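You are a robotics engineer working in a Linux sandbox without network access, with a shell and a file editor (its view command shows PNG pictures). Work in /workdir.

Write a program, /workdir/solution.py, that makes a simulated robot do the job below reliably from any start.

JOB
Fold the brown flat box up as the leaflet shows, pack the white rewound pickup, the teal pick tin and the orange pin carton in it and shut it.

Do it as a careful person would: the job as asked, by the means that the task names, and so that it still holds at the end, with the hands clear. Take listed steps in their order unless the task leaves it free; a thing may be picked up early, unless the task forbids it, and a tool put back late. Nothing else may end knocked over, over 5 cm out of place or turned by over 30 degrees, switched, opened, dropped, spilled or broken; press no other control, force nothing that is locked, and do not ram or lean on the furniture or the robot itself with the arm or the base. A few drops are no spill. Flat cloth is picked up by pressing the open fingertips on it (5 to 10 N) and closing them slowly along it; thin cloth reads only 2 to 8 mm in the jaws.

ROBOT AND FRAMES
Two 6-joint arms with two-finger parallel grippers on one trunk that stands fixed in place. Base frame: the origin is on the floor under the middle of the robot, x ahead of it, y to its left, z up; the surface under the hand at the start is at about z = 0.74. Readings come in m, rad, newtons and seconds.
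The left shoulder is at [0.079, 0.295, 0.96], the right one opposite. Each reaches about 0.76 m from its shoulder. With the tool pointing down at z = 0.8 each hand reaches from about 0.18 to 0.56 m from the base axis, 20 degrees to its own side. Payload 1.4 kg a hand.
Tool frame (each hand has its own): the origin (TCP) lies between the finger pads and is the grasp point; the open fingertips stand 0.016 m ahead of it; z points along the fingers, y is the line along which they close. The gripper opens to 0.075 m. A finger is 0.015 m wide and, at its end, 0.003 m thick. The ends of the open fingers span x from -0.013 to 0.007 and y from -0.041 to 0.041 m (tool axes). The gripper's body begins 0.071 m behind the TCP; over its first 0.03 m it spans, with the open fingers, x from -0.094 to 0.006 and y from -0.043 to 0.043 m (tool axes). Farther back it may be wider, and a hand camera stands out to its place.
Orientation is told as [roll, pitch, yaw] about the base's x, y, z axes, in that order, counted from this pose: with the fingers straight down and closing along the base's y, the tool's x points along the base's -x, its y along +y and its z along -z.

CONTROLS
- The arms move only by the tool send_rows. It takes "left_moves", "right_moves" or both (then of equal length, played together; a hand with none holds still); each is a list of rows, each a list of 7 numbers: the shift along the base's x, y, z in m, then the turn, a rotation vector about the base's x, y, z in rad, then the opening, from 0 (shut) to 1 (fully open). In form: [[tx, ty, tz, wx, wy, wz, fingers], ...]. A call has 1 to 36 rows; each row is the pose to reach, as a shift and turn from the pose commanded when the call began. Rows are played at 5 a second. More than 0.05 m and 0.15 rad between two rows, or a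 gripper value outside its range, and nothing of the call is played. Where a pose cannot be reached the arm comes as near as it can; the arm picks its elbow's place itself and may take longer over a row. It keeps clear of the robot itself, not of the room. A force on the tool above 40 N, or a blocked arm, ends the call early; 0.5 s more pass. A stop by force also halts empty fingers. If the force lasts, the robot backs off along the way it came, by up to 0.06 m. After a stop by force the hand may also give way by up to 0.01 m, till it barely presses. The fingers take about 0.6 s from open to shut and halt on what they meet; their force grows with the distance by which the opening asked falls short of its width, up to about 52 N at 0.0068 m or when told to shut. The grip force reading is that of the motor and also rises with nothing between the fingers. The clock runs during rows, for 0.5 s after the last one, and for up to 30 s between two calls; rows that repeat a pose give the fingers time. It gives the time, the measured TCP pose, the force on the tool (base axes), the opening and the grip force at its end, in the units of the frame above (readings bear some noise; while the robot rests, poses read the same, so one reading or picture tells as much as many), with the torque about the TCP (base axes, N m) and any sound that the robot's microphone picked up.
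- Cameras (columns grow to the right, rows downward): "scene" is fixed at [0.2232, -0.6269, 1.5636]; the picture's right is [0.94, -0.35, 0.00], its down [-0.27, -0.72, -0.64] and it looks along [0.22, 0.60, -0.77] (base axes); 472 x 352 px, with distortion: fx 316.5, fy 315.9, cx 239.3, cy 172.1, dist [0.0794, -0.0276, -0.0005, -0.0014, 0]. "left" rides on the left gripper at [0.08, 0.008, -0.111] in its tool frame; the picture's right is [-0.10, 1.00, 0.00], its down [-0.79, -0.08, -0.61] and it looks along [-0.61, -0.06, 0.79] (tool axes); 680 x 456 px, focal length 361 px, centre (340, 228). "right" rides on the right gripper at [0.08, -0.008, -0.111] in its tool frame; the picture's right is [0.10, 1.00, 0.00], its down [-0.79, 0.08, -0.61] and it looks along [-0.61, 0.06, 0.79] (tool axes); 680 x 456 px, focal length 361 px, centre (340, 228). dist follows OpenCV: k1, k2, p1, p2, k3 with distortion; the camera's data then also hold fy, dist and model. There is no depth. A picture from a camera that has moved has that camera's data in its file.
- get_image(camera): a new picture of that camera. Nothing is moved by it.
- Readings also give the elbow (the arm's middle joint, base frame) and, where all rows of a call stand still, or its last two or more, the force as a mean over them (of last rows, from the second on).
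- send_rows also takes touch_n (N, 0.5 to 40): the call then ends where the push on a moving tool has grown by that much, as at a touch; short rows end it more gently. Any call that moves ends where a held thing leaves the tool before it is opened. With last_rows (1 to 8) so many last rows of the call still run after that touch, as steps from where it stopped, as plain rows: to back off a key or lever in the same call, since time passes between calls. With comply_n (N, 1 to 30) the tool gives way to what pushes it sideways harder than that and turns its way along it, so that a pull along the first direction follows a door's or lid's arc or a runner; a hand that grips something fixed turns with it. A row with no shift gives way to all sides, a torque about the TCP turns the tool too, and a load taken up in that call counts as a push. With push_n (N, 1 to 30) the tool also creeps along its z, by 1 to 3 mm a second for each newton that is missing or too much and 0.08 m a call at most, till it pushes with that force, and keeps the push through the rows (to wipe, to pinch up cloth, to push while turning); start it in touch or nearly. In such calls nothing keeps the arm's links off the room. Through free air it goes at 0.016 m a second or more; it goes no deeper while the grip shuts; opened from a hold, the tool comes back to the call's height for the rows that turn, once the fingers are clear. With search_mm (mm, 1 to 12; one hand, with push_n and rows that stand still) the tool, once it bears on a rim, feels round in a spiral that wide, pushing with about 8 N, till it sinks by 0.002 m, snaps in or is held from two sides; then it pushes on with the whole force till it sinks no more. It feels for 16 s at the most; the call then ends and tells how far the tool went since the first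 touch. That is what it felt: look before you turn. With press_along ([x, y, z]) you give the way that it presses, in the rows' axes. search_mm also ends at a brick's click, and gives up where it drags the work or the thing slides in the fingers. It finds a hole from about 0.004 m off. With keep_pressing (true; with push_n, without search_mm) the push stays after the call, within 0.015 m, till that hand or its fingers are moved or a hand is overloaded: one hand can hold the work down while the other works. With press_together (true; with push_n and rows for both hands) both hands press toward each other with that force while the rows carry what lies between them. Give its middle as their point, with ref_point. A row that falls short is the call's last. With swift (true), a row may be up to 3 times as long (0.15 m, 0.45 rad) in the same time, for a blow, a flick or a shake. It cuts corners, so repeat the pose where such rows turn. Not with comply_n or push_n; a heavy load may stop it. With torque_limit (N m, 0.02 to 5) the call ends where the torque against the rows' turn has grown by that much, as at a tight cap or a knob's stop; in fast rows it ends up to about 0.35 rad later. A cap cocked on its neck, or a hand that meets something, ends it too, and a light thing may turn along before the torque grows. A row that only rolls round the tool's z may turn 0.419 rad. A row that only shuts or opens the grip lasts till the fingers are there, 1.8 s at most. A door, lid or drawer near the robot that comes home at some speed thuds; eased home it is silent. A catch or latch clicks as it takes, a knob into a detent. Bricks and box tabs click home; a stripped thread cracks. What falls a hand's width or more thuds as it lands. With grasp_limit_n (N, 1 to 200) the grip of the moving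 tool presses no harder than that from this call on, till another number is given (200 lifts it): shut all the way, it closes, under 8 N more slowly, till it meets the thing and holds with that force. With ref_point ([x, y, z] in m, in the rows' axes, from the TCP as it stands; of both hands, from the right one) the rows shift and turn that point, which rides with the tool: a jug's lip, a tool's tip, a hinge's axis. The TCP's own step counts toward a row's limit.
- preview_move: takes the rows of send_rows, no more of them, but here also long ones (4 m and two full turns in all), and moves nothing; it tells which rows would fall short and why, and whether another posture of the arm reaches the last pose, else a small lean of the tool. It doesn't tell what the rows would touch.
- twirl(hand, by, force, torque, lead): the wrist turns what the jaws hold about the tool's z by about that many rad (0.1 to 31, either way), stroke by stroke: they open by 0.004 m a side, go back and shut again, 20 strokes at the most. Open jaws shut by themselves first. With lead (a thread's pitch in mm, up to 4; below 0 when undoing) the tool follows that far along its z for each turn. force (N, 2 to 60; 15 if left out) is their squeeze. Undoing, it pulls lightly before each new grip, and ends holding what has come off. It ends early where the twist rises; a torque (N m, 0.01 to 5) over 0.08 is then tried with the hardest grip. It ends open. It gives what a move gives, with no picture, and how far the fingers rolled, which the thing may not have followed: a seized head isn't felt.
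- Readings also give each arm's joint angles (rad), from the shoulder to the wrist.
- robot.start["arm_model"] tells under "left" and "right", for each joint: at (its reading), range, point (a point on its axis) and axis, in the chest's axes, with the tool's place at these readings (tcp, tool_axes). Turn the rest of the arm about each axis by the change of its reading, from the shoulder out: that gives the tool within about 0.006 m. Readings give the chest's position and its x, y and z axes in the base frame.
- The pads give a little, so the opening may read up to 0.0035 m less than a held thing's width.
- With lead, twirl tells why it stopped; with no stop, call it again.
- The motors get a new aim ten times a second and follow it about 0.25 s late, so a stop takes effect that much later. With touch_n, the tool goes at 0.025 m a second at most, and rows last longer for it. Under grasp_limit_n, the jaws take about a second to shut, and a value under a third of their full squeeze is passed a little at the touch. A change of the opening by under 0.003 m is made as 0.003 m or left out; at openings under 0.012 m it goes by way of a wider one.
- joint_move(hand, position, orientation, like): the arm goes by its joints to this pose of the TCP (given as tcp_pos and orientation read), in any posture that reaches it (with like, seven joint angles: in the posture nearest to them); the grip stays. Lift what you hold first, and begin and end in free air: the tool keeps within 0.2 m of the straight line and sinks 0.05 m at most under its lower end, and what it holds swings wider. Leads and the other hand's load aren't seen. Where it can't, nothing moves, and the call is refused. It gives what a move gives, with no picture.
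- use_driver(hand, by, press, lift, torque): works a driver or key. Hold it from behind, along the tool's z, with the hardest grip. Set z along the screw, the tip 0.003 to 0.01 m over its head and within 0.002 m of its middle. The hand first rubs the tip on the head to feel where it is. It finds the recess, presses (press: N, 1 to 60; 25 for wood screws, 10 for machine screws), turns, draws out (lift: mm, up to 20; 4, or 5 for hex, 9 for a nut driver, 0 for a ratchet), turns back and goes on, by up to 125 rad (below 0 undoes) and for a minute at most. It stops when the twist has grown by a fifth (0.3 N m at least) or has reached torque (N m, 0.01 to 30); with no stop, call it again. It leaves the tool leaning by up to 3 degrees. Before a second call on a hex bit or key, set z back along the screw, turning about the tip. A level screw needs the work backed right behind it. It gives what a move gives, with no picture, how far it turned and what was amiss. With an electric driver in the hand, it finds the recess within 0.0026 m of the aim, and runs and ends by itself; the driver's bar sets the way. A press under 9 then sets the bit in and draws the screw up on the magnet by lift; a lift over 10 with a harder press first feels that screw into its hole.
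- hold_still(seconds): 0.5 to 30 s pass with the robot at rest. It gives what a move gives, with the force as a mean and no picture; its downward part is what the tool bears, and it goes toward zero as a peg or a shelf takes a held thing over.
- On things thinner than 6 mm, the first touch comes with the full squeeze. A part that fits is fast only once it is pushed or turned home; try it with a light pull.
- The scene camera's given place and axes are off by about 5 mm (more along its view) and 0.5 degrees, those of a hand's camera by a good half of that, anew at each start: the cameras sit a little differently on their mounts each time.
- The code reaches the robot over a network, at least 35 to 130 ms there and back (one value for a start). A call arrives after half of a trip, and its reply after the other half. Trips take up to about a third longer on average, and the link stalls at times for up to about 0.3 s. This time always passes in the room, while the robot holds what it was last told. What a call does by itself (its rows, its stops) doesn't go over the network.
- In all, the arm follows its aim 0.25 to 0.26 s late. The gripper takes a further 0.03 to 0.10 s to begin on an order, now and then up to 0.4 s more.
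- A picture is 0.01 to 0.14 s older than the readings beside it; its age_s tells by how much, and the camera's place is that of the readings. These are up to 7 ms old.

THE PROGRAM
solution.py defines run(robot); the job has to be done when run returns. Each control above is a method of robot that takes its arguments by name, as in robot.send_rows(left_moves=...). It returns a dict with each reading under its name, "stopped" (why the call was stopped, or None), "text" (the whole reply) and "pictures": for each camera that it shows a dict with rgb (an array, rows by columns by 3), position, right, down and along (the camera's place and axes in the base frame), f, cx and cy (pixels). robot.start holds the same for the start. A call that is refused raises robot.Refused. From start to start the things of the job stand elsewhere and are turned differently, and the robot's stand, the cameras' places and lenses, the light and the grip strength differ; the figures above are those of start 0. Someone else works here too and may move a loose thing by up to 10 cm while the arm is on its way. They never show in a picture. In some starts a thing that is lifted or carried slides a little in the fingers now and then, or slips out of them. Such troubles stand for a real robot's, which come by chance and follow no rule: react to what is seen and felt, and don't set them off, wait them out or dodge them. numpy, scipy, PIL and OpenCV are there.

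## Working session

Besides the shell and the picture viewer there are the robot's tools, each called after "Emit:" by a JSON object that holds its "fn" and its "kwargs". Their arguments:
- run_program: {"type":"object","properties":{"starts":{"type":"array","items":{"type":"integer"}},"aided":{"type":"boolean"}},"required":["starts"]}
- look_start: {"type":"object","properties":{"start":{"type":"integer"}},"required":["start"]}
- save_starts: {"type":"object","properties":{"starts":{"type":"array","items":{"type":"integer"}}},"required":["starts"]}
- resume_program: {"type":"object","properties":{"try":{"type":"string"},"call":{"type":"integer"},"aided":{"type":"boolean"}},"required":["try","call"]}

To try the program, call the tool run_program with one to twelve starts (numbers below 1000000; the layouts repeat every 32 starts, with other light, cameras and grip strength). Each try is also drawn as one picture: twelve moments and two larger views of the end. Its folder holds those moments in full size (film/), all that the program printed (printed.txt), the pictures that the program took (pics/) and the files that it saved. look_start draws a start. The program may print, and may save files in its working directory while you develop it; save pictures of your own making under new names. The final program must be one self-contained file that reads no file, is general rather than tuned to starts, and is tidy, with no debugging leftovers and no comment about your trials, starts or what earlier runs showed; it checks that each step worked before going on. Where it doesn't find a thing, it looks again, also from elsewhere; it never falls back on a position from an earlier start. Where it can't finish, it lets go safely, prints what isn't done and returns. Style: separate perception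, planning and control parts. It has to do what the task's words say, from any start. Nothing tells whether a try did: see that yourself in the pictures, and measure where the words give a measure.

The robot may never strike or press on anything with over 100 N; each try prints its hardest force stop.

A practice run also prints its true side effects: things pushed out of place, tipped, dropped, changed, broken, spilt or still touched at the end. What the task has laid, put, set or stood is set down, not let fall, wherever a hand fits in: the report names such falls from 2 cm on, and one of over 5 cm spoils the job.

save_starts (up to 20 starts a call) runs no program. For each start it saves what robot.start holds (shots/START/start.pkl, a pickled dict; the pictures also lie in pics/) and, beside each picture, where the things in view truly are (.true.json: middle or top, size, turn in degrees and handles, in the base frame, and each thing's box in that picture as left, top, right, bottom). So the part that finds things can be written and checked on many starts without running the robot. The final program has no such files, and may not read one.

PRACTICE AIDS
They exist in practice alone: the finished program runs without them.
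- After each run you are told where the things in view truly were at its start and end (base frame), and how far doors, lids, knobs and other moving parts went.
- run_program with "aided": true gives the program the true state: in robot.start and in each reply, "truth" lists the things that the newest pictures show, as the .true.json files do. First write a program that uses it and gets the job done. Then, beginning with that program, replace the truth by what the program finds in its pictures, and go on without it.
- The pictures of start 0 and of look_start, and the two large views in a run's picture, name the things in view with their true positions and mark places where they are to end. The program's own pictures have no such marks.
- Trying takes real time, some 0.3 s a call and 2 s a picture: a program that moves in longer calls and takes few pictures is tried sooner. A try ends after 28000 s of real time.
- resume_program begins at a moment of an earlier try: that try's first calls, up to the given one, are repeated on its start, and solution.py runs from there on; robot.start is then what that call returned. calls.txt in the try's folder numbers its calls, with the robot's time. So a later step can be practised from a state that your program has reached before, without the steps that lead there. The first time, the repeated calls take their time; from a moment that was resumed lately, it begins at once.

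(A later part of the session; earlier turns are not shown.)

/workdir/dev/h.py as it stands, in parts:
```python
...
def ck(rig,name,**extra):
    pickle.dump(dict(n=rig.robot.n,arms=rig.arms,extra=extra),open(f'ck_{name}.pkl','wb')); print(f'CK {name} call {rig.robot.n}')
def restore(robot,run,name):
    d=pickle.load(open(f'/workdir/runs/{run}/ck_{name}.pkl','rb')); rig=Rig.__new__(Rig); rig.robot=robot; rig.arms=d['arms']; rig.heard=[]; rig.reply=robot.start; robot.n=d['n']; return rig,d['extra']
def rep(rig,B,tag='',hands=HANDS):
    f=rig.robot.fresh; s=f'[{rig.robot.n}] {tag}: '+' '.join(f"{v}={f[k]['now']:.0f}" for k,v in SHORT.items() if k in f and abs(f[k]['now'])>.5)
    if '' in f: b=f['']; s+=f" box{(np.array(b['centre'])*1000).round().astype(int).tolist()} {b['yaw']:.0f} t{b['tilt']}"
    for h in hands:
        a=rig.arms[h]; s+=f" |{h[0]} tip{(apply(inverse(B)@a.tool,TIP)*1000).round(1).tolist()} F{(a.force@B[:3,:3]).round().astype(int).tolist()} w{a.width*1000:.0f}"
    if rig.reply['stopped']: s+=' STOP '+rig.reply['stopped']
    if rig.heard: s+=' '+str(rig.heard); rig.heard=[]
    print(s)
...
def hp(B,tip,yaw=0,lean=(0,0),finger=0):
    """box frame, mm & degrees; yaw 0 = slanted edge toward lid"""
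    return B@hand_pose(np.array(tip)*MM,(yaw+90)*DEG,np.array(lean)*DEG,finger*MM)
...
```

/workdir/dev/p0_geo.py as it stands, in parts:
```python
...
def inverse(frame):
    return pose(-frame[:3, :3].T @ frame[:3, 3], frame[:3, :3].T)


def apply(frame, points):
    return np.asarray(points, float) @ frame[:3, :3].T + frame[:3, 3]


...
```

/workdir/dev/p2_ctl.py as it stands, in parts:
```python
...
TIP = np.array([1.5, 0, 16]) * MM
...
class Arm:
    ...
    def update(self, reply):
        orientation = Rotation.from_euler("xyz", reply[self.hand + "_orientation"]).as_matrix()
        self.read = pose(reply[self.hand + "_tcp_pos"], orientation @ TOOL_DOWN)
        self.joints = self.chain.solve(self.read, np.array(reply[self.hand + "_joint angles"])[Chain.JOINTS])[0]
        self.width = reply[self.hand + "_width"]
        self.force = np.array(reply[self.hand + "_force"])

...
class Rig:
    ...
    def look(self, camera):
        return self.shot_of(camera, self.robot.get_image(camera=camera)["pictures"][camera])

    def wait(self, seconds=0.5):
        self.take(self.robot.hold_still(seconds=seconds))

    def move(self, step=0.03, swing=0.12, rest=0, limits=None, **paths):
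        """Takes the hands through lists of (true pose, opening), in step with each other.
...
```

```bash
cd /workdir; grep -n "CK\|fits" -A2 runs/007_start23/printed.txt | head; cat > solution.py <<'E'
import sys; sys.path.insert(0,'/workdir/dev')
from h import *
@main
def run(robot):
    rig,e=restore(robot,'007_start23','cal'); B=e['B']; L=rig.arms['left']
    rig.move(right=[(hp(B,(30,0,80),0,(20,0)),0),(hp(B,(30,0,10),0,(20,0)),0),(hp(B,(30,0,-4),0,(20,0)),0)],left=[(hp(B,(-147,0,80),0,(0,0)),0),(hp(B,(-147,0,15),0,(0,0)),0)])
    rig.look('left'); ck(rig,'held',B=B)
    def P(x,z,lean=0): return hp(B,(x,0,z),0,(-lean,0))
    def arc(a,r): return -96.5-r*np.cos(a*DEG),r*np.sin(a*DEG)
    for top in (30,60,90):
        rig.move(left=[(P(-147,15),0),(P(-147,-3),0)],step=.01); zc=apply(inverse(B)@L.tool,TIP)[2]*1000; rep(rig,B,'touch',['left'])
        rig.move(left=[(P(-147,zc),0),(P(-134,zc),0)],step=.004); rep(rig,B,'push',['left'])
        for a in range(15,top+1,15):
            x,z=arc(a,37); rig.move(left=[(P(x,z+zc),0)],step=.004); rep(rig,B,f'a{a}',['left'])
        rig.move(left=[(P(-150,z),0)],step=.01); rep(rig,B,'back',['left'])
        rig.wait(3); rep(rig,B,'wait',['left'])
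    rig.look('left')
E
```

```text
1:fits [(234, 0.83), (201, 0.88), (199, 0.98), (197, 0.78), (224, 0.99), (197, 0.98), (198, 0.99), (202, 0.77)] [0.8 0.8 0.8 0.9 0.6 1.1 0.7 1. ] [385.3 -14.4] -90.68632607408945
2-[-0.9  0.6 -0.1  2.2  0.7 -2.6] [-1.5  2.7  2.3  0.2 -0.1 -2.5]
3-[ 1.6  0.   0.1 -0.3  2.5  3. ] [-2.6  2.4  2.2  0.2 -0.8 -3.9]
4:CK cal call 19
5-[22] z6:  box[388, -20, 741] -92 t0 |l tip[-124.8, -0.6, 28.3] F[-1, -1, 2] w75 |r tip[29.6, 1.7, 9.2] F[0, 0, 0] w0
6-[23] z3:  box[388, -20, 741] -92 t0 |l tip[-125.1, -0.0, 24.9] F[0, 0, 2] w75 |r tip[30.0, 1.1, 5.6] F[1, -1, 1] w0
--
32:CK down call 27
33-[28] x-145:  box[388, -20, 741] -92 t0 |l tip[-122.1, -0.7, 19.1] F[-7, -4, 10] w75 |r tip[29.3, -0.8, 1.0] F[4, 1, 15] w0
34-[29] x-140:  box[388, -20, 741] -92 t0 |l tip[-121.0, -1.1, 18.4] F[-11, 0, 12] w75 |r tip[29.3, -0.8, 1.0] F[4, 1, 14] w0
```

Emit:
{"fn": "resume_program", "kwargs": {"try": "007_start23", "call": 19, "aided": true}}

```text
start 23: the program ran to its end; ended at 77 s after 27 calls; force stops 0; side effects: flat box is still touched; picture: runs/008_start23/film.png
truly, at the start (base frame, m): brown flat box middle [0.388, -0.02, 0.741], turned -92.0 degrees; white rewound pickup middle [0.276, 0.185, 0.749], turned 19.0 degrees; brown flat box inside top [0.39, -0.02, 0.743], turned -92.0 degrees; teal pick tin middle [0.32, -0.238, 0.748], turned 25.0 degrees; orange pin carton middle [0.537, -0.254, 0.748], turned -43.0 degrees; brown flat box left front ear middle [0.311, 0.1, 0.741], turned to -0.0 degrees (shut 90.0, open 0.0); brown flat box inner wall middle [0.261, -0.016, 0.741], turned to -0.0 degrees (shut 90.0, open 0.0); brown flat box wall top middle [0.285, -0.017, 0.741], turned to -0.0 degrees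 (shut 90.0, open 0.0); brown flat box front wall middle [0.31, -0.018, 0.741], turned to -0.0 degrees (shut 90.0, open 0.0); brown flat box left side middle [0.392, 0.098, 0.741], turned to 0.0 degrees (shut 90.0, open 0.0); brown flat box right front ear middle [0.304, -0.136, 0.741], turned to -0.0 degrees (shut 90.0, open 0.0); brown flat box right side middle [0.384, -0.138, 0.741], turned to 0.0 degrees (shut 90.0, open 0.0); brown flat box left back ear middle [0.469, 0.095, 0.741], turned to 0.0 degrees (shut 90.0, open 0.0); brown flat box back wall middle [0.466, -0.023, 0.741], turned to -0.0 degrees (shut 90.0, open 0.0); brown flat box right back ear middle [0.462, -0.14, 0.741], turned to 0.0 degrees (shut 90.0, open 0.0); small valve middle [0.358, -0.379, 0.778], turned -90.0 degrees
truly, at the end (base frame, m): brown flat box middle [0.388, -0.02, 0.741], turned -92.0 degrees; white rewound pickup middle [0.276, 0.185, 0.749], turned 19.0 degrees; brown flat box inside top [0.39, -0.02, 0.743], turned -92.0 degrees; brown flat box left side middle [0.392, 0.098, 0.742], turned to 0.2 degrees (shut 90.0, open 0.0); brown flat box back wall middle [0.466, -0.022, 0.741], turned to 0.0 degrees (shut 90.0, open 0.0); brown flat box right side middle [0.384, -0.138, 0.742], turned to 0.0 degrees (shut 90.0, open 0.0); brown flat box front wall middle [0.31, -0.017, 0.741], turned to -0.0 degrees (shut 90.0, open 0.0); brown flat box left back ear middle [0.469, 0.096, 0.742], turned to 0.0 degrees (shut 90.0, open 0.0); brown flat box left front ear middle [0.311, 0.101, 0.742], turned to -0.0 degrees (shut 90.0, open 0.0); brown flat box right back ear middle [0.462, -0.14, 0.742], turned to 0.0 degrees (shut 90.0, open 0.0); brown flat box wall top middle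 [0.285, -0.017, 0.742], turned to -0.0 degrees (shut 90.0, open 0.0); brown flat box right front ear middle [0.304, -0.135, 0.742], turned to -0.0 degrees (shut 90.0, open 0.0); brown flat box inner wall middle [0.26, -0.016, 0.742], turned to -0.0 degrees (shut 90.0, open 0.0); brown flat box lid middle [0.539, -0.024, 0.742], turned to -0.0 degrees (shut 90.0, open 0.0); brown flat box left lid wing middle [0.545, 0.083, 0.742], turned to -0.0 degrees (shut 90.0, open 0.0); brown flat box right lid wing middle [0.538, -0.132, 0.741], turned to 0.0 degrees (shut 90.0, open 0.0)
truly, parts that move: brown flat box left front ear turns from 90 (shut) to 0 (open) degrees: -0 at the start, -0 to -0 on the way, -0 at the end; brown flat box inner wall turns from 90 (shut) to 0 (open) degrees: -0 at the start, -0 to -0 on the way, -0 at the end; brown flat box wall top turns from 90 (shut) to 0 (open) degrees: -0 at the start, -0 to -0 on the way, -0 at the end; brown flat box front wall turns from 90 (shut) to 0 (open) degrees: -0 at the start, -0 to -0 on the way, -0 at the end; brown flat box left side turns from 90 (shut) to 0 (open) degrees: 0 at the start, 0 to 7.2 on the way, 0.2 at the end; brown flat box right front ear turns from 90 (shut) to 0 (open) degrees: -0 at the start, -0 to -0 on the way, -0 at the end; brown flat box right side turns from 90 (shut) to 0 (open) degrees: 0 at the start, 0 to 0 on the way, 0 at the end; brown flat box left back ear turns from 90 (shut) to 0 (open) degrees: 0 at the start, 0 to 0 on the way, 0 at the end
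CK held call 21
[22] touch:  box[388, -20, 741] -92 t0 |l tip[-146.1, -0.6, -1.4] F[0, 0, 1] w0
[23] push:  box[388, -20, 741] -92 t0 |l tip[-140.0, -0.3, -0.4] F[-4, -3, 1] w0
[24] a15: LS=1 box[388, -20, 741] -92 t0 |l tip[-135.1, -0.7, 7.5] F[-1, 1, -1] w0
[25] a30: LS=1 box[388, -20, 741] -92 t0 |l tip[-130.5, 0.8, 14.9] F[-1, 1, -2] w0
[26] back: LS=1 box[388, -20, 741] -92 t0 |l tip[-151.0, -0.1, 17.9] F[2, 3, -2] w0
[27] wait: LS=1 box[388, -20, 741] -92 t0 |l tip[-151.1, -0.2, 17.8] F[0, 2, 0] w0
[28] touch: LS=1 box[388, -20, 741] -92 t0 |l tip[-148.3, 0.9, -1.9] F[0, 0, 1] w0
[29] push:  box[388, -20, 741] -92 t0 |l tip[-140.5, 1.4, -1.6] F[-4, -2, 1] w0
[30] a15:  box[388, -20, 741] -92 t0 |l tip[-136.2, -0.2, 6.3] F[0, -1, -3] w0
[31] a30:  box[388, -20, 741] -92 t0 |l tip[-131.4, 1.5, 15.6] F[0, 0, -2] w0
[32] a45:  box[388, -20, 741] -92 t0 |l tip[-124.1, 0.5, 23.3] F[0, 0, -1] w0
[33] a60:  box[388, -20, 741] -92 t0 |l tip[-116.5, 1.3, 30.1] F[-3, -2, 0] w0
[34] back:  box[388, -20, 741] -92 t0 |l tip[-151.3, -1.4, 31.5] F[2, 4, -2] w0
[35] wait:  box[388, -20, 741] -92 t0 |l tip[-151.4, -1.6, 31.4] F[1, 1, -1] w0
[36] touch:  box[388, -20, 741] -92 t0 |l tip[-148.0, 0.2, -2.2] F[-2, 0, 2] w0
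[37] push: LS=1 box[388, -20, 741] -92 t0 |l tip[-140.6, -0.0, -1.2] F[-5, -2, -1] w0
[38] a15: LS=7 box[388, -20, 741] -92 t0 |l tip[-140.0, 0.2, 5.3] F[-2, 1, -3] w0
[39] a30:  box[388, -20, 741] -92 t0 |l tip[-132.0, 0.1, 15.0] F[-1, 0, -1] w0
[40] a45:  box[388, -20, 741] -92 t0 |l tip[-125.5, 0.2, 22.9] F[0, 1, -2] w0
[41] a60:  box[388, -20, 741] -92 t0 |l tip[-117.7, 1.0, 28.7] F[-1, -1, 0] w0
[42] a75:  box[388, -20, 741] -92 t0 |l tip[-107.7, 1.7, 33.1] F[-2, -4, 1] w0
[43] a90:  box[388, -20, 741] -92 t0 |l tip[-97.7, 1.2, 34.9] F[-2, -4, 0] w0
[44] back:  box[388, -20, 741] -92 t0 |l tip[-151.1, -0.6, 36.4] F[2, 6, -1] w0
[45] wait:  box[388, -20, 741] -92 t0 |l tip[-151.2, -0.9, 36.0] F[1, 1, 0] w0
```

```bash
cd /workdir; cat > solution.py <<'E'
import sys; sys.path.insert(0,'/workdir/dev')
from h import *
@main
def run(robot):
    rig,e=restore(robot,'008_start23','held'); B=e['B']; L=rig.arms['left']
    rig.move(right=[(hp(B,(30,0,-12),0,(20,0)),0)]); rig.look('left')
    def ang(): return robot.truth['left side']['now']
    def tip(f): return (apply(inverse(B)@L.tool,TIP+f*MM*Y)*1000)[[0,2]].round(1).tolist()
    for w,lean,depth in [(0,-15,7),(0,-15,14),(0,0,14),(0,15,7),(0,15,14),(0,30,7),(0,30,14),(75,6,7),(75,6,14),(75,20,7),(75,20,14),(75,40,7),(75,40,14)]:
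        def P(x,z): return (hp(B,(x,0,z),0,(-lean,0),w/2),w*MM)
        rig.move(left=[(None,None),P(-146,25),P(-146,6),P(-146,-4)],step=.02); zc=tip(w/2)[1]
        rig.move(left=[P(-146,zc),P(-141+depth,zc)],step=.004); s=f'w{w} lean{lean} d{depth} zc{zc} push {tip(w/2)} F{(L.force@B[:3,:3])[[0,2]].round()} a{ang():.0f}'
        rig.move(left=[P(-141+depth,zc+8)],step=.004); s+=f' | {tip(w/2)} a{ang():.0f}'
        rig.move(left=[P(-140+depth,zc+14)],step=.004); s+=f' | {tip(w/2)} a{ang():.0f}'
        rig.move(left=[P(-152,zc+16),P(-152,35)],step=.01); s+=f' rest a{ang():.0f}'
        if ang()>1:
            rig.move(left=[P(-130,35),P(-130,0),P(-130,25)],step=.01); s+=f' flat a{ang():.0f}'
        print(s,robot.truth['']['centre'][:2])
E
```

```text
(no output)
```

Emit:
{"fn": "resume_program", "kwargs": {"try": "008_start23", "call": 21, "aided": true}}

```text
start 23: the program ran to its end; ended at 136 s after 69 calls; force stops 0; side effects: flat box is still touched; picture: runs/009_start23/film.png
truly, at the start (base frame, m): brown flat box middle [0.388, -0.02, 0.741], turned -92.0 degrees; white rewound pickup middle [0.276, 0.185, 0.749], turned 19.0 degrees; brown flat box inside top [0.39, -0.02, 0.743], turned -92.0 degrees; teal pick tin middle [0.32, -0.238, 0.748], turned 25.0 degrees; orange pin carton middle [0.537, -0.254, 0.748], turned -43.0 degrees; brown flat box left front ear middle [0.311, 0.1, 0.741], turned to -0.0 degrees (shut 90.0, open 0.0); brown flat box inner wall middle [0.261, -0.016, 0.741], turned to -0.0 degrees (shut 90.0, open 0.0); brown flat box wall top middle [0.285, -0.017, 0.741], turned to -0.0 degrees (shut 90.0, open 0.0); brown flat box front wall middle [0.31, -0.018, 0.741], turned to -0.0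 degrees (shut 90.0, open 0.0); brown flat box left side middle [0.392, 0.098, 0.741], turned to 0.0 degrees (shut 90.0, open 0.0); brown flat box right front ear middle [0.304, -0.136, 0.741], turned to -0.0 degrees (shut 90.0, open 0.0); brown flat box right side middle [0.384, -0.138, 0.741], turned to 0.0 degrees (shut 90.0, open 0.0); brown flat box left back ear middle [0.469, 0.095, 0.741], turned to 0.0 degrees (shut 90.0, open 0.0); brown flat box back wall middle [0.466, -0.023, 0.741], turned to -0.0 degrees (shut 90.0, open 0.0); brown flat box right back ear middle [0.462, -0.14, 0.741], turned to 0.0 degrees (shut 90.0, open 0.0); small valve middle [0.358, -0.379, 0.778], turned -90.0 degrees
truly, at the end (base frame, m): brown flat box middle [0.388, -0.017, 0.741], turned -92.0 degrees; white rewound pickup middle [0.276, 0.185, 0.749], turned 19.0 degrees; brown flat box inside top [0.389, -0.018, 0.743], turned -92.0 degrees; teal pick tin middle [0.32, -0.238, 0.748], turned 25.0 degrees; orange pin carton middle [0.537, -0.254, 0.748], turned -43.0 degrees; brown flat box left side middle [0.391, 0.101, 0.742], turned to 0.9 degrees (shut 90.0, open 0.0); brown flat box back wall middle [0.466, -0.02, 0.741], turned to 0.1 degrees (shut 90.0, open 0.0); brown flat box right side middle [0.384, -0.136, 0.742], turned to 0.1 degrees (shut 90.0, open 0.0); brown flat box front wall middle [0.309, -0.015, 0.742], turned to 0.0 degrees (shut 90.0, open 0.0); brown flat box left back ear middle [0.469, 0.098, 0.742], turned to 0.1 degrees (shut 90.0, open 0.0); brown flat box left front ear middle [0.311, 0.103, 0.742], turned to -0.0 degrees (shut 90.0, open 0.0); brown flat box right back ear middle [0.462, -0.138, 0.742], turned to 0.1 degrees (shut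 90.0, open 0.0); brown flat box right front ear middle [0.304, -0.133, 0.742], turned to -0.0 degrees (shut 90.0, open 0.0); brown flat box lid middle [0.539, -0.022, 0.742], turned to -0.1 degrees (shut 90.0, open 0.0); brown flat box right lid wing middle [0.538, -0.13, 0.742], turned to 0.0 degrees (shut 90.0, open 0.0); brown flat box left lid wing middle [0.545, 0.085, 0.742], turned to -0.0 degrees (shut 90.0, open 0.0)
truly, parts that move: brown flat box left front ear turns from 90 (shut) to 0 (open) degrees: -0 at the start, -0 to -0 on the way, -0 at the end; brown flat box inner wall turns from 90 (shut) to 0 (open) degrees: -0 at the start, -0 to -0 on the way, -0 at the end; brown flat box wall top turns from 90 (shut) to 0 (open) degrees: -0 at the start, -0 to -0 on the way, -0 at the end; brown flat box front wall turns from 90 (shut) to 0 (open) degrees: -0 at the start, -0 to -0 on the way, 0 at the end; brown flat box left side turns from 90 (shut) to 0 (open) degrees: 0 at the start, 0 to 7.1 on the way, 0.9 at the end; brown flat box right front ear turns from 90 (shut) to 0 (open) degrees: -0 at the start, -0 to -0 on the way, -0 at the end; brown flat box right side turns from 90 (shut) to 0 (open) degrees: 0 at the start, 0 to 0.1 on the way, 0.1 at the end; brown flat box left back ear turns from 90 (shut) to 0 (open) degrees: 0 at the start, 0 to 0.1 on the way, 0.1 at the end
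w0 lean-15 d7 zc-1.7 push [-141.4, 0.1] F[-5.  1.] a2 | [-136.5, 5.0] a1 | [-134.9, 11.7] a1 rest a1 [0.388, -0.02]
w0 lean-15 d14 zc-1.5 push [-140.1, 1.7] F[-7. -0.] a4 | [-129.6, 6.7] a1 | [-127.2, 12.8] a1 rest a1 [0.388, -0.02]
w0 lean0 d14 zc-2.3 push [-140.3, -2.1] F[-6.  2.] a0 | [-139.9, 2.5] a5 | [-129.8, 10.8] a0 rest a0 [0.388, -0.02]
w0 lean15 d7 zc-2.4 push [-140.4, -2.0] F[-5.  3.] a0 | [-137.8, 3.6] a1 | [-135.4, 10.0] a1 rest a1 flat a1 [0.388, -0.019]
w0 lean15 d14 zc-2.1 push [-140.1, -2.4] F[-7.  8.] a1 | [-140.2, 1.4] a4 | [-129.8, 10.8] a0 rest a0 [0.388, -0.019]
w0 lean30 d7 zc-2.3 push [-142.3, -2.3] F[-10.   8.] a0 | [-137.3, 3.6] a0 | [-134.6, 9.8] a0 rest a0 [0.388, -0.019]
w0 lean30 d14 zc-2.0 push [-139.6, -2.7] F[-13.  13.] a0 | [-140.5, -0.6] a0 | [-129.3, 9.8] a0 rest a0 [0.388, -0.019]
w75 lean6 d7 zc-1.9 push [-139.5, -0.8] F[-3.  1.] a0 | [-137.3, 5.4] a1 | [-135.1, 12.6] a1 rest a1 [0.388, -0.018]
w75 lean6 d14 zc-2.0 push [-138.7, -1.3] F[-6.  1.] a1 | [-138.6, 4.1] a7 | [-130.0, 11.0] a0 rest a0 [0.388, -0.018]
w75 lean20 d7 zc-1.7 push [-139.9, -1.1] F[-3.  1.] a0 | [-138.4, 4.9] a1 | [-134.8, 11.1] a1 rest a1 flat a1 [0.388, -0.018]
w75 lean20 d14 zc-1.6 push [-139.5, -1.3] F[-6.  3.] a0 | [-139.3, 3.4] a5 | [-130.6, 12.1] a0 rest a0 [0.388, -0.018]
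w75 lean40 d7 zc-1.4 push [-143.1, -1.3] F[-10.  11.] a0 | [-136.7, 4.8] a0 | [-134.4, 11.3] a0 rest a0 [0.388, -0.018]
w75 lean40 d14 zc-1.3 push [-142.5, -1.6] F[-14.  17.] a0 | [-139.8, 0.3] a0 | [-129.7, 9.9] a1 rest a1 [0.388, -0.017]
```

```bash
cd /workdir; cat > solution.py <<'E'
import sys; sys.path.insert(0,'/workdir/dev')
from h import *
@main
def run(robot):
    rig,e=restore(robot,'008_start23','held'); B=e['B']; L=rig.arms['left']
    rig.move(right=[(hp(B,(30,0,-16),0,(20,0)),0)]); rig.look('left')
    def ang(): return robot.truth['left side']['now']
    def tip(f): return (apply(inverse(B)@L.tool,TIP+f*MM*Y)*1000)[[0,2]].round(1).tolist()
    def tilt(): z=(inverse(B)@L.tool)[:3,2]; return round(np.arctan2(z[0],-z[2])/DEG)
    for w,lean,depth in [(75,8,22),(0,5,22),(75,12,32),(0,8,32)]:
        def P(x,z): return (hp(B,(x,0,z),0,(-lean,0),w/2),w*MM)
        rig.move(left=[(None,None),P(-146,25),P(-146,6),P(-146,-4)],step=.02); zc=tip(w/2)[1]
        rig.move(left=[P(-146,zc),P(-141+depth,zc)],step=.004); s=f'w{w} lean{lean} d{depth} zc{zc} push {tip(w/2)} F{(L.force@B[:3,:3])[[0,2]].round()} t{tilt()} a{ang():.0f}'
        for dz in (6,10,14,18,24,30):
            rig.move(left=[P(-141+depth,zc+dz)],step=.004); s+=f'\n    {tip(w/2)} F{(L.force@B[:3,:3])[[0,2]].round()} a{ang():.0f}'
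            if dz>6 and ang()<2: break
        rig.move(left=[P(-155,zc+dz+2),P(-155,55)],step=.01); s+=f' rest a{ang():.0f}'
        print(s,robot.truth['']['centre'][:2])
        if ang()>5: break
E
```

```text
(no output)
```

Emit:
{"fn": "resume_program", "kwargs": {"try": "008_start23", "call": 21, "aided": true}}

```text
start 23: the program ran to its end; ended at 82 s after 32 calls; force stops 0; side effects: flat box is still touched; picture: runs/010_start23/film.png
truly, at the start (base frame, m): brown flat box middle [0.388, -0.02, 0.741], turned -92.0 degrees; white rewound pickup middle [0.276, 0.185, 0.749], turned 19.0 degrees; brown flat box inside top [0.39, -0.02, 0.743], turned -92.0 degrees; teal pick tin middle [0.32, -0.238, 0.748], turned 25.0 degrees; orange pin carton middle [0.537, -0.254, 0.748], turned -43.0 degrees; brown flat box left front ear middle [0.311, 0.1, 0.741], turned to -0.0 degrees (shut 90.0, open 0.0); brown flat box inner wall middle [0.261, -0.016, 0.741], turned to -0.0 degrees (shut 90.0, open 0.0); brown flat box wall top middle [0.285, -0.017, 0.741], turned to -0.0 degrees (shut 90.0, open 0.0); brown flat box front wall middle [0.31, -0.018, 0.741], turned to -0.0 degrees (shut 90.0, open 0.0); brown flat box left side middle [0.392, 0.098, 0.741], turned to 0.0 degrees (shut 90.0, open 0.0); brown flat box right front ear middle [0.304, -0.136, 0.741], turned to -0.0 degrees (shut 90.0, open 0.0); brown flat box right side middle [0.384, -0.138, 0.741], turned to 0.0 degrees (shut 90.0, open 0.0); brown flat box left back ear middle [0.469, 0.095, 0.741], turned to 0.0 degrees (shut 90.0, open 0.0); brown flat box back wall middle [0.466, -0.023, 0.741], turned to -0.0 degrees (shut 90.0, open 0.0); brown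 flat box right back ear middle [0.462, -0.14, 0.741], turned to 0.0 degrees (shut 90.0, open 0.0); small valve middle [0.358, -0.379, 0.778], turned -90.0 degrees
truly, at the end (base frame, m): brown flat box middle [0.388, -0.019, 0.741], turned -92.0 degrees; white rewound pickup middle [0.276, 0.185, 0.749], turned 19.0 degrees; brown flat box inside top [0.389, -0.019, 0.743], turned -92.0 degrees; teal pick tin middle [0.32, -0.238, 0.748], turned 25.0 degrees; brown flat box left side middle [0.391, 0.099, 0.747], turned to 15.0 degrees (shut 90.0, open 0.0); brown flat box back wall middle [0.466, -0.021, 0.741], turned to 0.1 degrees (shut 90.0, open 0.0); brown flat box right side middle [0.384, -0.137, 0.742], turned to 0.1 degrees (shut 90.0, open 0.0); brown flat box front wall middle [0.309, -0.016, 0.742], turned to 0.0 degrees (shut 90.0, open 0.0); brown flat box left back ear middle [0.469, 0.096, 0.747], turned to 0.1 degrees (shut 90.0, open 0.0); brown flat box left front ear middle [0.311, 0.101, 0.747], turned to -0.0 degrees (shut 90.0, open 0.0); brown flat box right back ear middle [0.462, -0.139, 0.742], turned to 0.1 degrees (shut 90.0, open 0.0); brown flat box wall top middle [0.285, -0.016, 0.742], turned to -0.0 degrees (shut 90.0, open 0.0); brown flat box right front ear middle [0.304, -0.134, 0.742], turned to 0.0 degrees (shut 90.0, open 0.0); brown flat box inner wall middle [0.26, -0.015, 0.742], turned to -0.0 degrees (shut 90.0, open 0.0); brown flat box lid middle [0.539, -0.023, 0.742], turned to -0.0 degrees (shut 90.0, open 0.0); brown flat box right lid wing middle [0.538, -0.131, 0.742], turned to -0.0 degrees (shut 90.0, open 0.0)
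truly, parts that move: brown flat box left front ear turns from 90 (shut) to 0 (open) degrees: -0 at the start, -0 to -0 on the way, -0 at the end; brown flat box inner wall turns from 90 (shut) to 0 (open) degrees: -0 at the start, -0 to -0 on the way, -0 at the end; brown flat box wall top turns from 90 (shut) to 0 (open) degrees: -0 at the start, -0 to -0 on the way, -0 at the end; brown flat box front wall turns from 90 (shut) to 0 (open) degrees: -0 at the start, -0 to -0 on the way, 0 at the end; brown flat box left side turns from 90 (shut) to 0 (open) degrees: 0 at the start, 0 to 38.7 on the way, 15 at the end; brown flat box right front ear turns from 90 (shut) to 0 (open) degrees: -0 at the start, -0 to -0 on the way, 0 at the end; brown flat box right side turns from 90 (shut) to 0 (open) degrees: 0 at the start, 0 to 0.1 on the way, 0.1 at the end; brown flat box left back ear turns from 90 (shut) to 0 (open) degrees: 0 at the start, 0 to 0.1 on the way, 0.1 at the end
w75 lean8 d22 zc-2.1 push [-136.7, -0.1] F[-7.  1.] t4 a1
    [-136.4, 3.2] F[-5. -2.] a5
    [-135.7, 6.4] F[-6. -3.] a9
    [-124.7, 12.3] F[ 1. -1.] a0 rest a0 [0.388, -0.02]
w0 lean5 d22 zc-2.8 push [-139.4, -2.1] F[-10.   5.] t0 a-0
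    [-139.1, 0.9] F[-6. -2.] a3
    [-139.1, 4.8] F[-6. -3.] a7
    [-128.4, 8.7] F[ 1. -2.] a0 rest a0 [0.388, -0.019]
w75 lean12 d32 zc-2.0 push [-136.1, -1.6] F[-10.   2.] t6 a0
    [-135.8, 2.3] F[-8. -2.] a4
    [-135.7, 5.3] F[-8. -2.] a8
    [-135.1, 9.9] F[-7. -4.] a14
    [-134.3, 14.0] F[-7. -3.] a20
    [-111.7, 21.5] F[-1. -1.] a4
    [-109.8, 27.2] F[ 0. -1.] a4 rest a4 [0.388, -0.019]
w0 lean8 d32 zc-2.2 push [-138.9, -2.5] F[-12.   5.] t1 a2
    [-139.0, 0.4] F[-8. -1.] a4
    [-138.7, 4.1] F[-9. -1.] a9
    [-138.1, 7.1] F[-9. -2.] a14
    [-137.1, 11.0] F[-8. -3.] a19
    [-134.8, 18.3] F[-6. -3.] a29
    [-131.2, 24.1] F[-5. -1.] a39 rest a15 [0.388, -0.019]
```

```bash
cd /workdir
cat > solution.py <<'E'
import sys; sys.path.insert(0,'/workdir/dev')
from h import *
@main
def run(robot):
    rig,e=restore(robot,'008_start23','held'); B=e['B']; L=rig.arms['left']
    rig.move(right=[(hp(B,(40,0,8),0,(20,0)),0),(hp(B,(40,0,-16),0,(20,0)),0)]); rig.look('left')
    def ang(n='left side'): return robot.truth[n]['now']
    def tip(f=0): return (apply(inverse(B)@L.tool,TIP+f*MM*Y)*1000)[[0,2]].round(1).tolist()
    def P(x,z,lean=8): return (hp(B,(x,0,z),0,(-lean,0)),0)
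    rig.move(left=[P(-146,25),P(-146,6),P(-146,-4)],step=.02); zc=tip()[1]
    rig.move(left=[P(-146,zc),P(-104,zc),P(-104,zc+30)],step=.005); print('lift',ang())
    rig.move(left=[P(-150,28),P(-150,3,20)],step=.015); print('rest',ang()); ck(rig,'lifted',B=B)
    def W(a,r=30): return P(-96.5-r*np.cos(a*DEG)-3.5*np.sin(a*DEG),max(3,r*np.sin(a*DEG)-3.5*np.cos(a*DEG)),20 if a<60 else 10)
    for a,hold in [(60,0),(95,0),(95,0),(95,15),(115,0),(130,0),(145,0),(160,0)]:
        rig.move(left=[W(b) for b in range(10,a+1,5)],step=.01); s=f'{a}: tip{tip()} F{(L.force@B[:3,:3])[[0,2]].round()} at {ang()}'
        if hold: rig.wait(hold); s+=f' held {ang()}'
        rig.move(left=[W(b) for b in range(a-10,9,-10)],step=.02); s+=f' rest {ang()}'
        if a in (60,130): rig.wait(15); s+=f' later {ang()}'
        print(s)
    rig.look('left')
E
```

```text
(no output)
```

Emit:
{"fn": "resume_program", "kwargs": {"try": "008_start23", "call": 21, "aided": true}}

```text
start 23: the program ran to its end; ended at 157 s after 25 calls; force stops 0; side effects: flat box is still touched; picture: runs/011_start23/film.png
truly, at the start (base frame, m): brown flat box middle [0.388, -0.02, 0.741], turned -92.0 degrees; white rewound pickup middle [0.276, 0.185, 0.749], turned 19.0 degrees; brown flat box inside top [0.39, -0.02, 0.743], turned -92.0 degrees; teal pick tin middle [0.32, -0.238, 0.748], turned 25.0 degrees; orange pin carton middle [0.537, -0.254, 0.748], turned -43.0 degrees; brown flat box left front ear middle [0.311, 0.1, 0.741], turned to -0.0 degrees (shut 90.0, open 0.0); brown flat box inner wall middle [0.261, -0.016, 0.741], turned to -0.0 degrees (shut 90.0, open 0.0); brown flat box wall top middle [0.285, -0.017, 0.741], turned to -0.0 degrees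 (shut 90.0, open 0.0); brown flat box front wall middle [0.31, -0.018, 0.741], turned to -0.0 degrees (shut 90.0, open 0.0); brown flat box left side middle [0.392, 0.098, 0.741], turned to 0.0 degrees (shut 90.0, open 0.0); brown flat box right front ear middle [0.304, -0.136, 0.741], turned to -0.0 degrees (shut 90.0, open 0.0); brown flat box right side middle [0.384, -0.138, 0.741], turned to 0.0 degrees (shut 90.0, open 0.0); brown flat box left back ear middle [0.469, 0.095, 0.741], turned to 0.0 degrees (shut 90.0, open 0.0); brown flat box back wall middle [0.466, -0.023, 0.741], turned to -0.0 degrees (shut 90.0, open 0.0); brown flat box right back ear middle [0.462, -0.14, 0.741], turned to 0.0 degrees (shut 90.0, open 0.0); small valve middle [0.358, -0.379, 0.778], turned -90.0 degrees
truly, at the end (base frame, m): brown flat box middle [0.387, -0.018, 0.741], turned -92.0 degrees; white rewound pickup middle [0.276, 0.185, 0.749], turned 19.0 degrees; brown flat box inside top [0.389, -0.018, 0.743], turned -92.0 degrees; teal pick tin middle [0.32, -0.238, 0.748], turned 25.0 degrees; orange pin carton middle [0.537, -0.254, 0.748], turned -43.0 degrees; brown flat box left side middle [0.391, 0.1, 0.742], turned to 0.9 degrees (shut 90.0, open 0.0); brown flat box left back ear middle [0.469, 0.097, 0.742], turned to 0.1 degrees (shut 90.0, open 0.0); brown flat box right side middle [0.384, -0.136, 0.742], turned to 0.2 degrees (shut 90.0, open 0.0); brown flat box left front ear middle [0.311, 0.102, 0.742], turned to -0.0 degrees (shut 90.0, open 0.0); brown flat box back wall middle [0.466, -0.021, 0.741], turned to 0.1 degrees (shut 90.0, open 0.0); brown flat box front wall middle [0.309, -0.016, 0.741], turned to -0.0 degrees (shut 90.0, open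 0.0); brown flat box right back ear middle [0.461, -0.139, 0.742], turned to 0.1 degrees (shut 90.0, open 0.0); brown flat box right front ear middle [0.303, -0.134, 0.742], turned to -0.0 degrees (shut 90.0, open 0.0); brown flat box left lid wing middle [0.544, 0.084, 0.742], turned to -0.0 degrees (shut 90.0, open 0.0); brown flat box lid middle [0.539, -0.023, 0.742], turned to -0.1 degrees (shut 90.0, open 0.0); brown flat box right lid wing middle [0.538, -0.131, 0.742], turned to 0.0 degrees (shut 90.0, open 0.0)
truly, parts that move: brown flat box left front ear turns from 90 (shut) to 0 (open) degrees: -0 at the start, -0 to -0 on the way, -0 at the end; brown flat box inner wall turns from 90 (shut) to 0 (open) degrees: -0 at the start, -0 to -0 on the way, -0 at the end; brown flat box wall top turns from 90 (shut) to 0 (open) degrees: -0 at the start, -0 to -0 on the way, -0 at the end; brown flat box front wall turns from 90 (shut) to 0 (open) degrees: -0 at the start, -0 to -0 on the way, -0 at the end; brown flat box left side turns from 90 (shut) to 0 (open) degrees: 0 at the start, 0 to 0.9 on the way, 0.9 at the end; brown flat box right front ear turns from 90 (shut) to 0 (open) degrees: -0 at the start, -0 to -0 on the way, -0 at the end; brown flat box right side turns from 90 (shut) to 0 (open) degrees: 0 at the start, 0 to 0.2 on the way, 0.2 at the end; brown flat box left back ear turns from 90 (shut) to 0 (open) degrees: 0 at the start, 0 to 0.1 on the way, 0.1 at the end
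lift 0.8
rest 0.8
CK lifted call 26
60: tip[-113.9, 25.0] F[-1.  2.] at 0.8 rest 0.8 later 0.8
95: tip[-97.0, 30.5] F[-2. -0.] at 0.8 rest 0.8
95: tip[-96.8, 30.8] F[-3.  0.] at 0.8 rest 0.8
95: tip[-96.6, 31.2] F[-3. -0.] at 0.8 held 0.9 rest 0.9
115: tip[-86.6, 30.1] F[-1.  1.] at 0.9 rest 0.9
130: tip[-78.5, 25.6] F[-2.  0.] at 0.9 rest 0.9 later 0.9
145: tip[-74.8, 20.6] F[-3.  2.] at 0.9 rest 0.9
160: tip[-69.7, 14.3] F[-2.  1.] at 0.9 rest 0.9
```

```bash
cd /workdir; cat > dev/lg.py <<'E'
import sys; from h import *
run,ckr,ckn,hand,a,b=sys.argv[1:7]
d=pickle.load(open(f'/workdir/runs/{ckr}/ck_{ckn}.pkl','rb')); B=d['extra']['B']; A=d['arms'][hand]
for i,(n,k,o) in enumerate(pickle.load(open(f'/workdir/runs/{run}/log.pkl','rb'))[int(a):int(b)]):
    if 'time' in o:
        A.update(o); z=(inverse(B)@A.tool)[:3,2]; print(i+int(a),n,o['time'],apply(inverse(B)@A.tool,TIP)*1000,z*57.3,A.force@B[:3,:3],o['stopped'],len(k.get(hand+'_moves',[])))
E
cd dev; python3 lg.py 011_start23 008_start23 held left 0 7;  python3 lg.py 010_start23 008_start23 held left 22 32; cat ../runs/011_start23/calls.txt | tail -32 | head -14
```

```text
0 start 38.4 [-145.3   -1.1   16.6] [ -0.    0.  -57.3] [-0.2  0.5  0.5] None 0
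1 send_rows 39.4 [-145.3   -1.1   16.5] [ -0.    0.  -57.3] [-0.5  0.2  1. ] None 0
3 send_rows 41.0 [-146.2    0.6   -2.4] [  7.9   0.2 -56.8] [ 0.1 -0.7  2.5] None 4
4 send_rows 44.9 [-106.9    0.3   26.3] [  7.2  -0.1 -56.8] [ 0.1  0.3 -1.1] None 16
5 send_rows 46.7 [-149.     1.7    3.4] [ 19.5   0.3 -53.9] [-0.1  0.7  2.1] None 6
6 send_rows 50.1 [-113.9    0.4   25. ] [ 10.2   0.3 -56.4] [-1.4 -3.5  1.8] None 14
22 send_rows 67.6 [-73.    0.2  34.6] [ 11.3   0.4 -56.2] [ 0.1  0.9 -1.4] None 2
23 send_rows 69.8 [-117.4    0.5   61.2] [ 11.8  -0.  -56.1] [-0.3 -0.6 -1.4] None 8
24 send_rows 71.6 [-145.    -0.2   -2.2] [  8.    0.1 -56.7] [0.3 0.7 2.3] None 6
25 send_rows 74.4 [-138.9   -0.3   -2.5] [  0.7   0.3 -57.3] [-11.8  -1.9   5.3] None 11
26 send_rows 75.5 [-139.    -0.3    0.4] [  0.7   0.5 -57.3] [-7.8  4.9 -0.7] None 2
27 send_rows 76.2 [-138.7    0.     4.1] [  0.7   0.6 -57.3] [-8.8  1.5 -1.2] None 1
28 send_rows 77.0 [-138.1    0.2    7.1] [  0.8   0.7 -57.3] [-8.6  1.3 -2. ] None 1
29 send_rows 77.8 [-137.1    0.3   11. ] [  0.9   0.7 -57.3] [-7.6  1.  -3.1] None 1
30 send_rows 78.8 [-134.8    0.4   18.3] [  1.4   0.6 -57.3] [-6.3  4.5 -2.6] None 2
31 send_rows 79.8 [-131.2    0.1   24.1] [  2.2   0.6 -57.3] [-4.7  2.4 -1.1] None 2
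15 27.0 s send_rows
16 27.1 s get_image
17 30.8 s send_rows
18 30.8 s get_image
19 34.4 s send_rows
20 38.3 s send_rows
21 38.4 s get_image
22 39.4 s send_rows
23 39.5 s get_image
24 41.0 s send_rows
25 44.9 s send_rows
26 46.7 s send_rows
27 50.1 s send_rows
28 51.9 s send_rows
```

```bash
cd /workdir; python3 - <<'E'
s=open('solution.py').read()
s=s.replace("""    rig.move(left=[P(-146,zc),P(-104,zc),P(-104,zc+30)],step=.005); print('lift',ang())
""","""    rig.move(left=[P(-146,zc-1),P(-109,zc-2)],step=.004); print('push',tip(),L.force@B[:3,:3],ang())
    rig.move(left=[P(-109,zc+30)],step=.004); print('lift',tip(),ang())
    if ang()<20: return
""")
open('solution.py','w').write(s)
E
```

```text
(no output)
```

Emit:
{"fn": "resume_program", "kwargs": {"try": "008_start23", "call": 21, "aided": true}}

```text
start 23: the program ran to its end; ended at 46 s after 5 calls; force stops 0; side effects: flat box is still touched; picture: runs/012_start23/film.png
truly, at the start (base frame, m): brown flat box middle [0.388, -0.02, 0.741], turned -92.0 degrees; white rewound pickup middle [0.276, 0.185, 0.749], turned 19.0 degrees; brown flat box inside top [0.39, -0.02, 0.743], turned -92.0 degrees; teal pick tin middle [0.32, -0.238, 0.748], turned 25.0 degrees; orange pin carton middle [0.537, -0.254, 0.748], turned -43.0 degrees; brown flat box left front ear middle [0.311, 0.1, 0.741], turned to -0.0 degrees (shut 90.0, open 0.0); brown flat box inner wall middle [0.261, -0.016, 0.741], turned to -0.0 degrees (shut 90.0, open 0.0); brown flat box wall top middle [0.285, -0.017, 0.741], turned to -0.0 degrees (shut 90.0, open 0.0); brown flat box front wall middle [0.31, -0.018, 0.741], turned to -0.0 degrees (shut 90.0, open 0.0); brown flat box left side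 middle [0.392, 0.098, 0.741], turned to 0.0 degrees (shut 90.0, open 0.0); brown flat box right front ear middle [0.304, -0.136, 0.741], turned to -0.0 degrees (shut 90.0, open 0.0); brown flat box right side middle [0.384, -0.138, 0.741], turned to 0.0 degrees (shut 90.0, open 0.0); brown flat box left back ear middle [0.469, 0.095, 0.741], turned to 0.0 degrees (shut 90.0, open 0.0); brown flat box back wall middle [0.466, -0.023, 0.741], turned to -0.0 degrees (shut 90.0, open 0.0); brown flat box right back ear middle [0.462, -0.14, 0.741], turned to 0.0 degrees (shut 90.0, open 0.0); small valve middle [0.358, -0.379, 0.778], turned -90.0 degrees
truly, at the end (base frame, m): brown flat box middle [0.388, -0.021, 0.741], turned -92.0 degrees; white rewound pickup middle [0.276, 0.185, 0.749], turned 19.0 degrees; brown flat box inside top [0.389, -0.021, 0.743], turned -92.0 degrees; brown flat box left side middle [0.391, 0.097, 0.741], turned to 0.0 degrees (shut 90.0, open 0.0); brown flat box right side middle [0.384, -0.139, 0.741], turned to 0.1 degrees (shut 90.0, open 0.0); brown flat box left back ear middle [0.469, 0.095, 0.742], turned to 0.2 degrees (shut 90.0, open 0.0); brown flat box back wall middle [0.466, -0.023, 0.741], turned to 0.1 degrees (shut 90.0, open 0.0); brown flat box front wall middle [0.309, -0.018, 0.742], turned to 0.0 degrees (shut 90.0, open 0.0); brown flat box left front ear middle [0.311, 0.1, 0.742], turned to 0.1 degrees (shut 90.0, open 0.0); brown flat box right back ear middle [0.462, -0.141, 0.742], turned to 0.1 degrees (shut 90.0, open 0.0); brown flat box wall top middle [0.284, -0.018, 0.742], turned to -0.0 degrees (shut 90.0, open 0.0); brown flat box right front ear middle [0.304, -0.136, 0.742], turned to 0.0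 degrees (shut 90.0, open 0.0); brown flat box inner wall middle [0.26, -0.017, 0.742], turned to -0.0 degrees (shut 90.0, open 0.0); brown flat box lid middle [0.539, -0.025, 0.742], turned to -0.0 degrees (shut 90.0, open 0.0); brown flat box left lid wing middle [0.544, 0.082, 0.742], turned to -0.0 degrees (shut 90.0, open 0.0); brown flat box right lid wing middle [0.538, -0.133, 0.742], turned to -0.0 degrees (shut 90.0, open 0.0)
truly, parts that move: brown flat box left front ear turns from 90 (shut) to 0 (open) degrees: -0 at the start, -0 to 0.1 on the way, 0.1 at the end; brown flat box inner wall turns from 90 (shut) to 0 (open) degrees: -0 at the start, -0 to -0 on the way, -0 at the end; brown flat box wall top turns from 90 (shut) to 0 (open) degrees: -0 at the start, -0 to -0 on the way, -0 at the end; brown flat box front wall turns from 90 (shut) to 0 (open) degrees: -0 at the start, -0 to -0 on the way, 0 at the end; brown flat box left side turns from 90 (shut) to 0 (open) degrees: 0 at the start, -0.1 to 0 on the way, 0 at the end; brown flat box right front ear turns from 90 (shut) to 0 (open) degrees: -0 at the start, -0 to -0 on the way, 0 at the end; brown flat box right side turns from 90 (shut) to 0 (open) degrees: 0 at the start, 0 to 0.1 on the way, 0.1 at the end; brown flat box left back ear turns from 90 (shut) to 0 (open) degrees: 0 at the start, 0 to 0.2 on the way, 0.2 at the end
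push [-137.3, -2.8] [-10.9   0.8  10.9] -0.1
lift [-110.9, 26.3] 0.0
```

```bash
cd /workdir; cat > solution.py <<'E'
import sys; sys.path.insert(0,'/workdir/dev')
from h import *
@main
def run(robot):
    rig,e=restore(robot,'008_start23','held'); B=e['B']; L=rig.arms['left']
    def Hd(dx=0): return (hp(B,(30+dx,0,-16),0,(20,0)),0)
    rig.move(right=[Hd()]); rig.look('left')
    def ang(n='left side'): return robot.truth[n]['now']
    def tip(f=0): return (apply(inverse(B)@L.tool,TIP+f*MM*Y)*1000)[[0,2]].round(1).tolist()
    def tilt(): z=(inverse(B)@L.tool)[:3,2]; return round(np.arctan2(z[0],-z[2])/DEG)
    def F(): return (L.force@B[:3,:3])[[0,2]].round()
    for lean,depth,st in [(12,50,.004),(12,50,.002),(12,40,.004),(5,50,.004),(20,50,.004),(15,65,.004)]:
        def P(x,z): return (hp(B,(x,0,z),0,(-lean,0)),0)
        rig.move(left=[P(-147,40),P(-147,6),P(-147,-4)],step=.02); zc=tip()[1]
        rig.move(left=[P(-147,zc),P(-141+depth,zc)],right=[Hd(),Hd(-depth*.4)],step=.005); s=f'lean{lean} d{depth} st{st} zc{zc} push {tip()} F{F()} t{tilt()} a{ang():.0f}'
        rig.move(left=[P(-141+depth,zc+15)],step=st); s+=f'| {tip()} F{F()} a{ang():.0f}'
        rig.move(left=[P(-141+depth,zc+30)],step=st); s+=f'| {tip()} F{F()} a{ang():.0f}'
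        rig.move(left=[P(-155,zc+30),P(-155,55)],right=[Hd()],step=.015); s+=f' rest a{ang():.0f}'
        if ang()>1:
            rig.move(left=[P(-100,55),P(-100,20),P(-125,20),P(-125,-4),P(-125,45)],step=.015); s+=f' flat a{ang():.0f}'
        print(s,robot.truth['']['centre'][:2])
E
```

```text
(no output)
```

Emit:
{"fn": "resume_program", "kwargs": {"try": "008_start23", "call": 21, "aided": true}}

```text
start 23: the program ran to its end; ended at 124 s after 38 calls; force stops 0; side effects: flat box is still touched; picture: runs/013_start23/film.png
truly, at the start (base frame, m): brown flat box middle [0.388, -0.02, 0.741], turned -92.0 degrees; white rewound pickup middle [0.276, 0.185, 0.749], turned 19.0 degrees; brown flat box inside top [0.39, -0.02, 0.743], turned -92.0 degrees; teal pick tin middle [0.32, -0.238, 0.748], turned 25.0 degrees; orange pin carton middle [0.537, -0.254, 0.748], turned -43.0 degrees; brown flat box left front ear middle [0.311, 0.1, 0.741], turned to -0.0 degrees (shut 90.0, open 0.0); brown flat box inner wall middle [0.261, -0.016, 0.741], turned to -0.0 degrees (shut 90.0, open 0.0); brown flat box wall top middle [0.285, -0.017, 0.741], turned to -0.0 degrees (shut 90.0, open 0.0); brown flat box front wall middle [0.31, -0.018, 0.741], turned to -0.0 degrees (shut 90.0, open 0.0); brown flat box left side middle [0.392, 0.098, 0.741], turned to 0.0 degrees (shut 90.0, open 0.0); brown flat box right front ear middle [0.304, -0.136, 0.741], turned to -0.0 degrees (shut 90.0, open 0.0); brown flat box right side middle [0.384, -0.138, 0.741], turned to 0.0 degrees (shut 90.0, open 0.0); brown flat box left back ear middle [0.469, 0.095, 0.741], turned to 0.0 degrees (shut 90.0, open 0.0); brown flat box back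 wall middle [0.466, -0.023, 0.741], turned to -0.0 degrees (shut 90.0, open 0.0); brown flat box right back ear middle [0.462, -0.14, 0.741], turned to 0.0 degrees (shut 90.0, open 0.0); small valve middle [0.358, -0.379, 0.778], turned -90.0 degrees
truly, at the end (base frame, m): brown flat box middle [0.387, -0.017, 0.741], turned -92.0 degrees; white rewound pickup middle [0.276, 0.185, 0.749], turned 19.0 degrees; brown flat box inside top [0.389, -0.018, 0.743], turned -92.0 degrees; teal pick tin middle [0.32, -0.238, 0.748], turned 25.0 degrees; orange pin carton middle [0.537, -0.254, 0.748], turned -43.0 degrees; brown flat box left side middle [0.39, 0.098, 0.751], turned to 26.7 degrees (shut 90.0, open 0.0); brown flat box back wall middle [0.465, -0.02, 0.741], turned to 0.2 degrees (shut 90.0, open 0.0); brown flat box right side middle [0.384, -0.136, 0.742], turned to 0.2 degrees (shut 90.0, open 0.0); brown flat box left back ear middle [0.468, 0.096, 0.751], turned to 0.4 degrees (shut 90.0, open 0.0); brown flat box front wall middle [0.309, -0.015, 0.742], turned to 0.0 degrees (shut 90.0, open 0.0); brown flat box left front ear middle [0.31, 0.1, 0.751], turned to 0.1 degrees (shut 90.0, open 0.0); brown flat box right back ear middle [0.461, -0.137, 0.742], turned to 0.2 degrees (shut 90.0, open 0.0); brown flat box wall top middle [0.284, -0.015, 0.742], turned to -0.0 degrees (shut 90.0, open 0.0); brown flat box right front ear middle [0.304, -0.133, 0.742], turned to -0.0 degrees (shut 90.0, open 0.0); brown flat box inner wall middle [0.259, -0.014, 0.742], turned to -0.0 degrees (shut 90.0, open 0.0); brown flat box lid middle [0.538, -0.021, 0.742], turned to -0.1 degrees (shut 90.0, open 0.0)
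truly, parts that move: brown flat box left front ear turns from 90 (shut) to 0 (open) degrees: -0 at the start, -0 to 0.1 on the way, 0.1 at the end; brown flat box inner wall turns from 90 (shut) to 0 (open) degrees: -0 at the start, -0 to -0 on the way, -0 at the end; brown flat box wall top turns from 90 (shut) to 0 (open) degrees: -0 at the start, -0 to -0 on the way, -0 at the end; brown flat box front wall turns from 90 (shut) to 0 (open) degrees: -0 at the start, -0 to -0 on the way, 0 at the end; brown flat box left side turns from 90 (shut) to 0 (open) degrees: 0 at the start, -0.1 to 101.4 on the way, 26.7 at the end; brown flat box right front ear turns from 90 (shut) to 0 (open) degrees: -0 at the start, -0 to -0 on the way, -0 at the end; brown flat box right side turns from 90 (shut) to 0 (open) degrees: 0 at the start, 0 to 0.2 on the way, 0.2 at the end; brown flat box left back ear turns from 90 (shut) to 0 (open) degrees: 0 at the start, 0 to 0.4 on the way, 0.4 at the end
lean12 d50 st0.004 zc-2.1 push [-136.3, -2.6] F[-16.  12.] t1 a-0| [-135.6, 5.6] F[-13.  -2.] a8| [-130.5, 22.1] F[-11.   1.] a32 rest a10 flat a9 [0.388, -0.02]
lean12 d50 st0.002 zc-2.1 push [-137.3, -3.0] F[-17.  12.] t1 a7| [-135.7, 6.4] F[-13.   0.] a18| [-127.7, 22.7] F[-8.  2.] a43 rest a19 flat a12 [0.388, -0.019]
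lean12 d40 st0.004 zc-2.1 push [-138.0, -2.7] F[-15.  10.] t3 a11| [-136.2, 7.5] F[-10.   1.] a24| [-126.8, 22.8] F[-7.  1.] a49 rest a22 flat a14 [0.388, -0.019]
lean5 d50 st0.004 zc-1.7 push [-139.1, -0.3] F[-18.   5.] t-6 a14| [-134.4, 13.1] F[-13.   3.] a33| [-118.8, 28.3] F[-7.  6.] a64 rest a30 flat a15 [0.387, -0.018]
lean20 d50 st0.004 zc-2.3 push [-136.2, -4.0] F[-21.  21.] t9 a14| [-135.8, 3.1] F[-14.   3.] a21| [-121.9, 22.9] F[-11.   8.] a55 rest a37 flat a18 [0.387, -0.018]
lean15 d65 st0.004 zc-2.0 push [-137.0, -3.7] F[-25.  17.] t0 a15| [-134.8, 6.7] F[-17.   6.] a28| [-94.5, 26.7] F[-4.  4.] a101 rest a53 flat a27 [0.387, -0.017]
```

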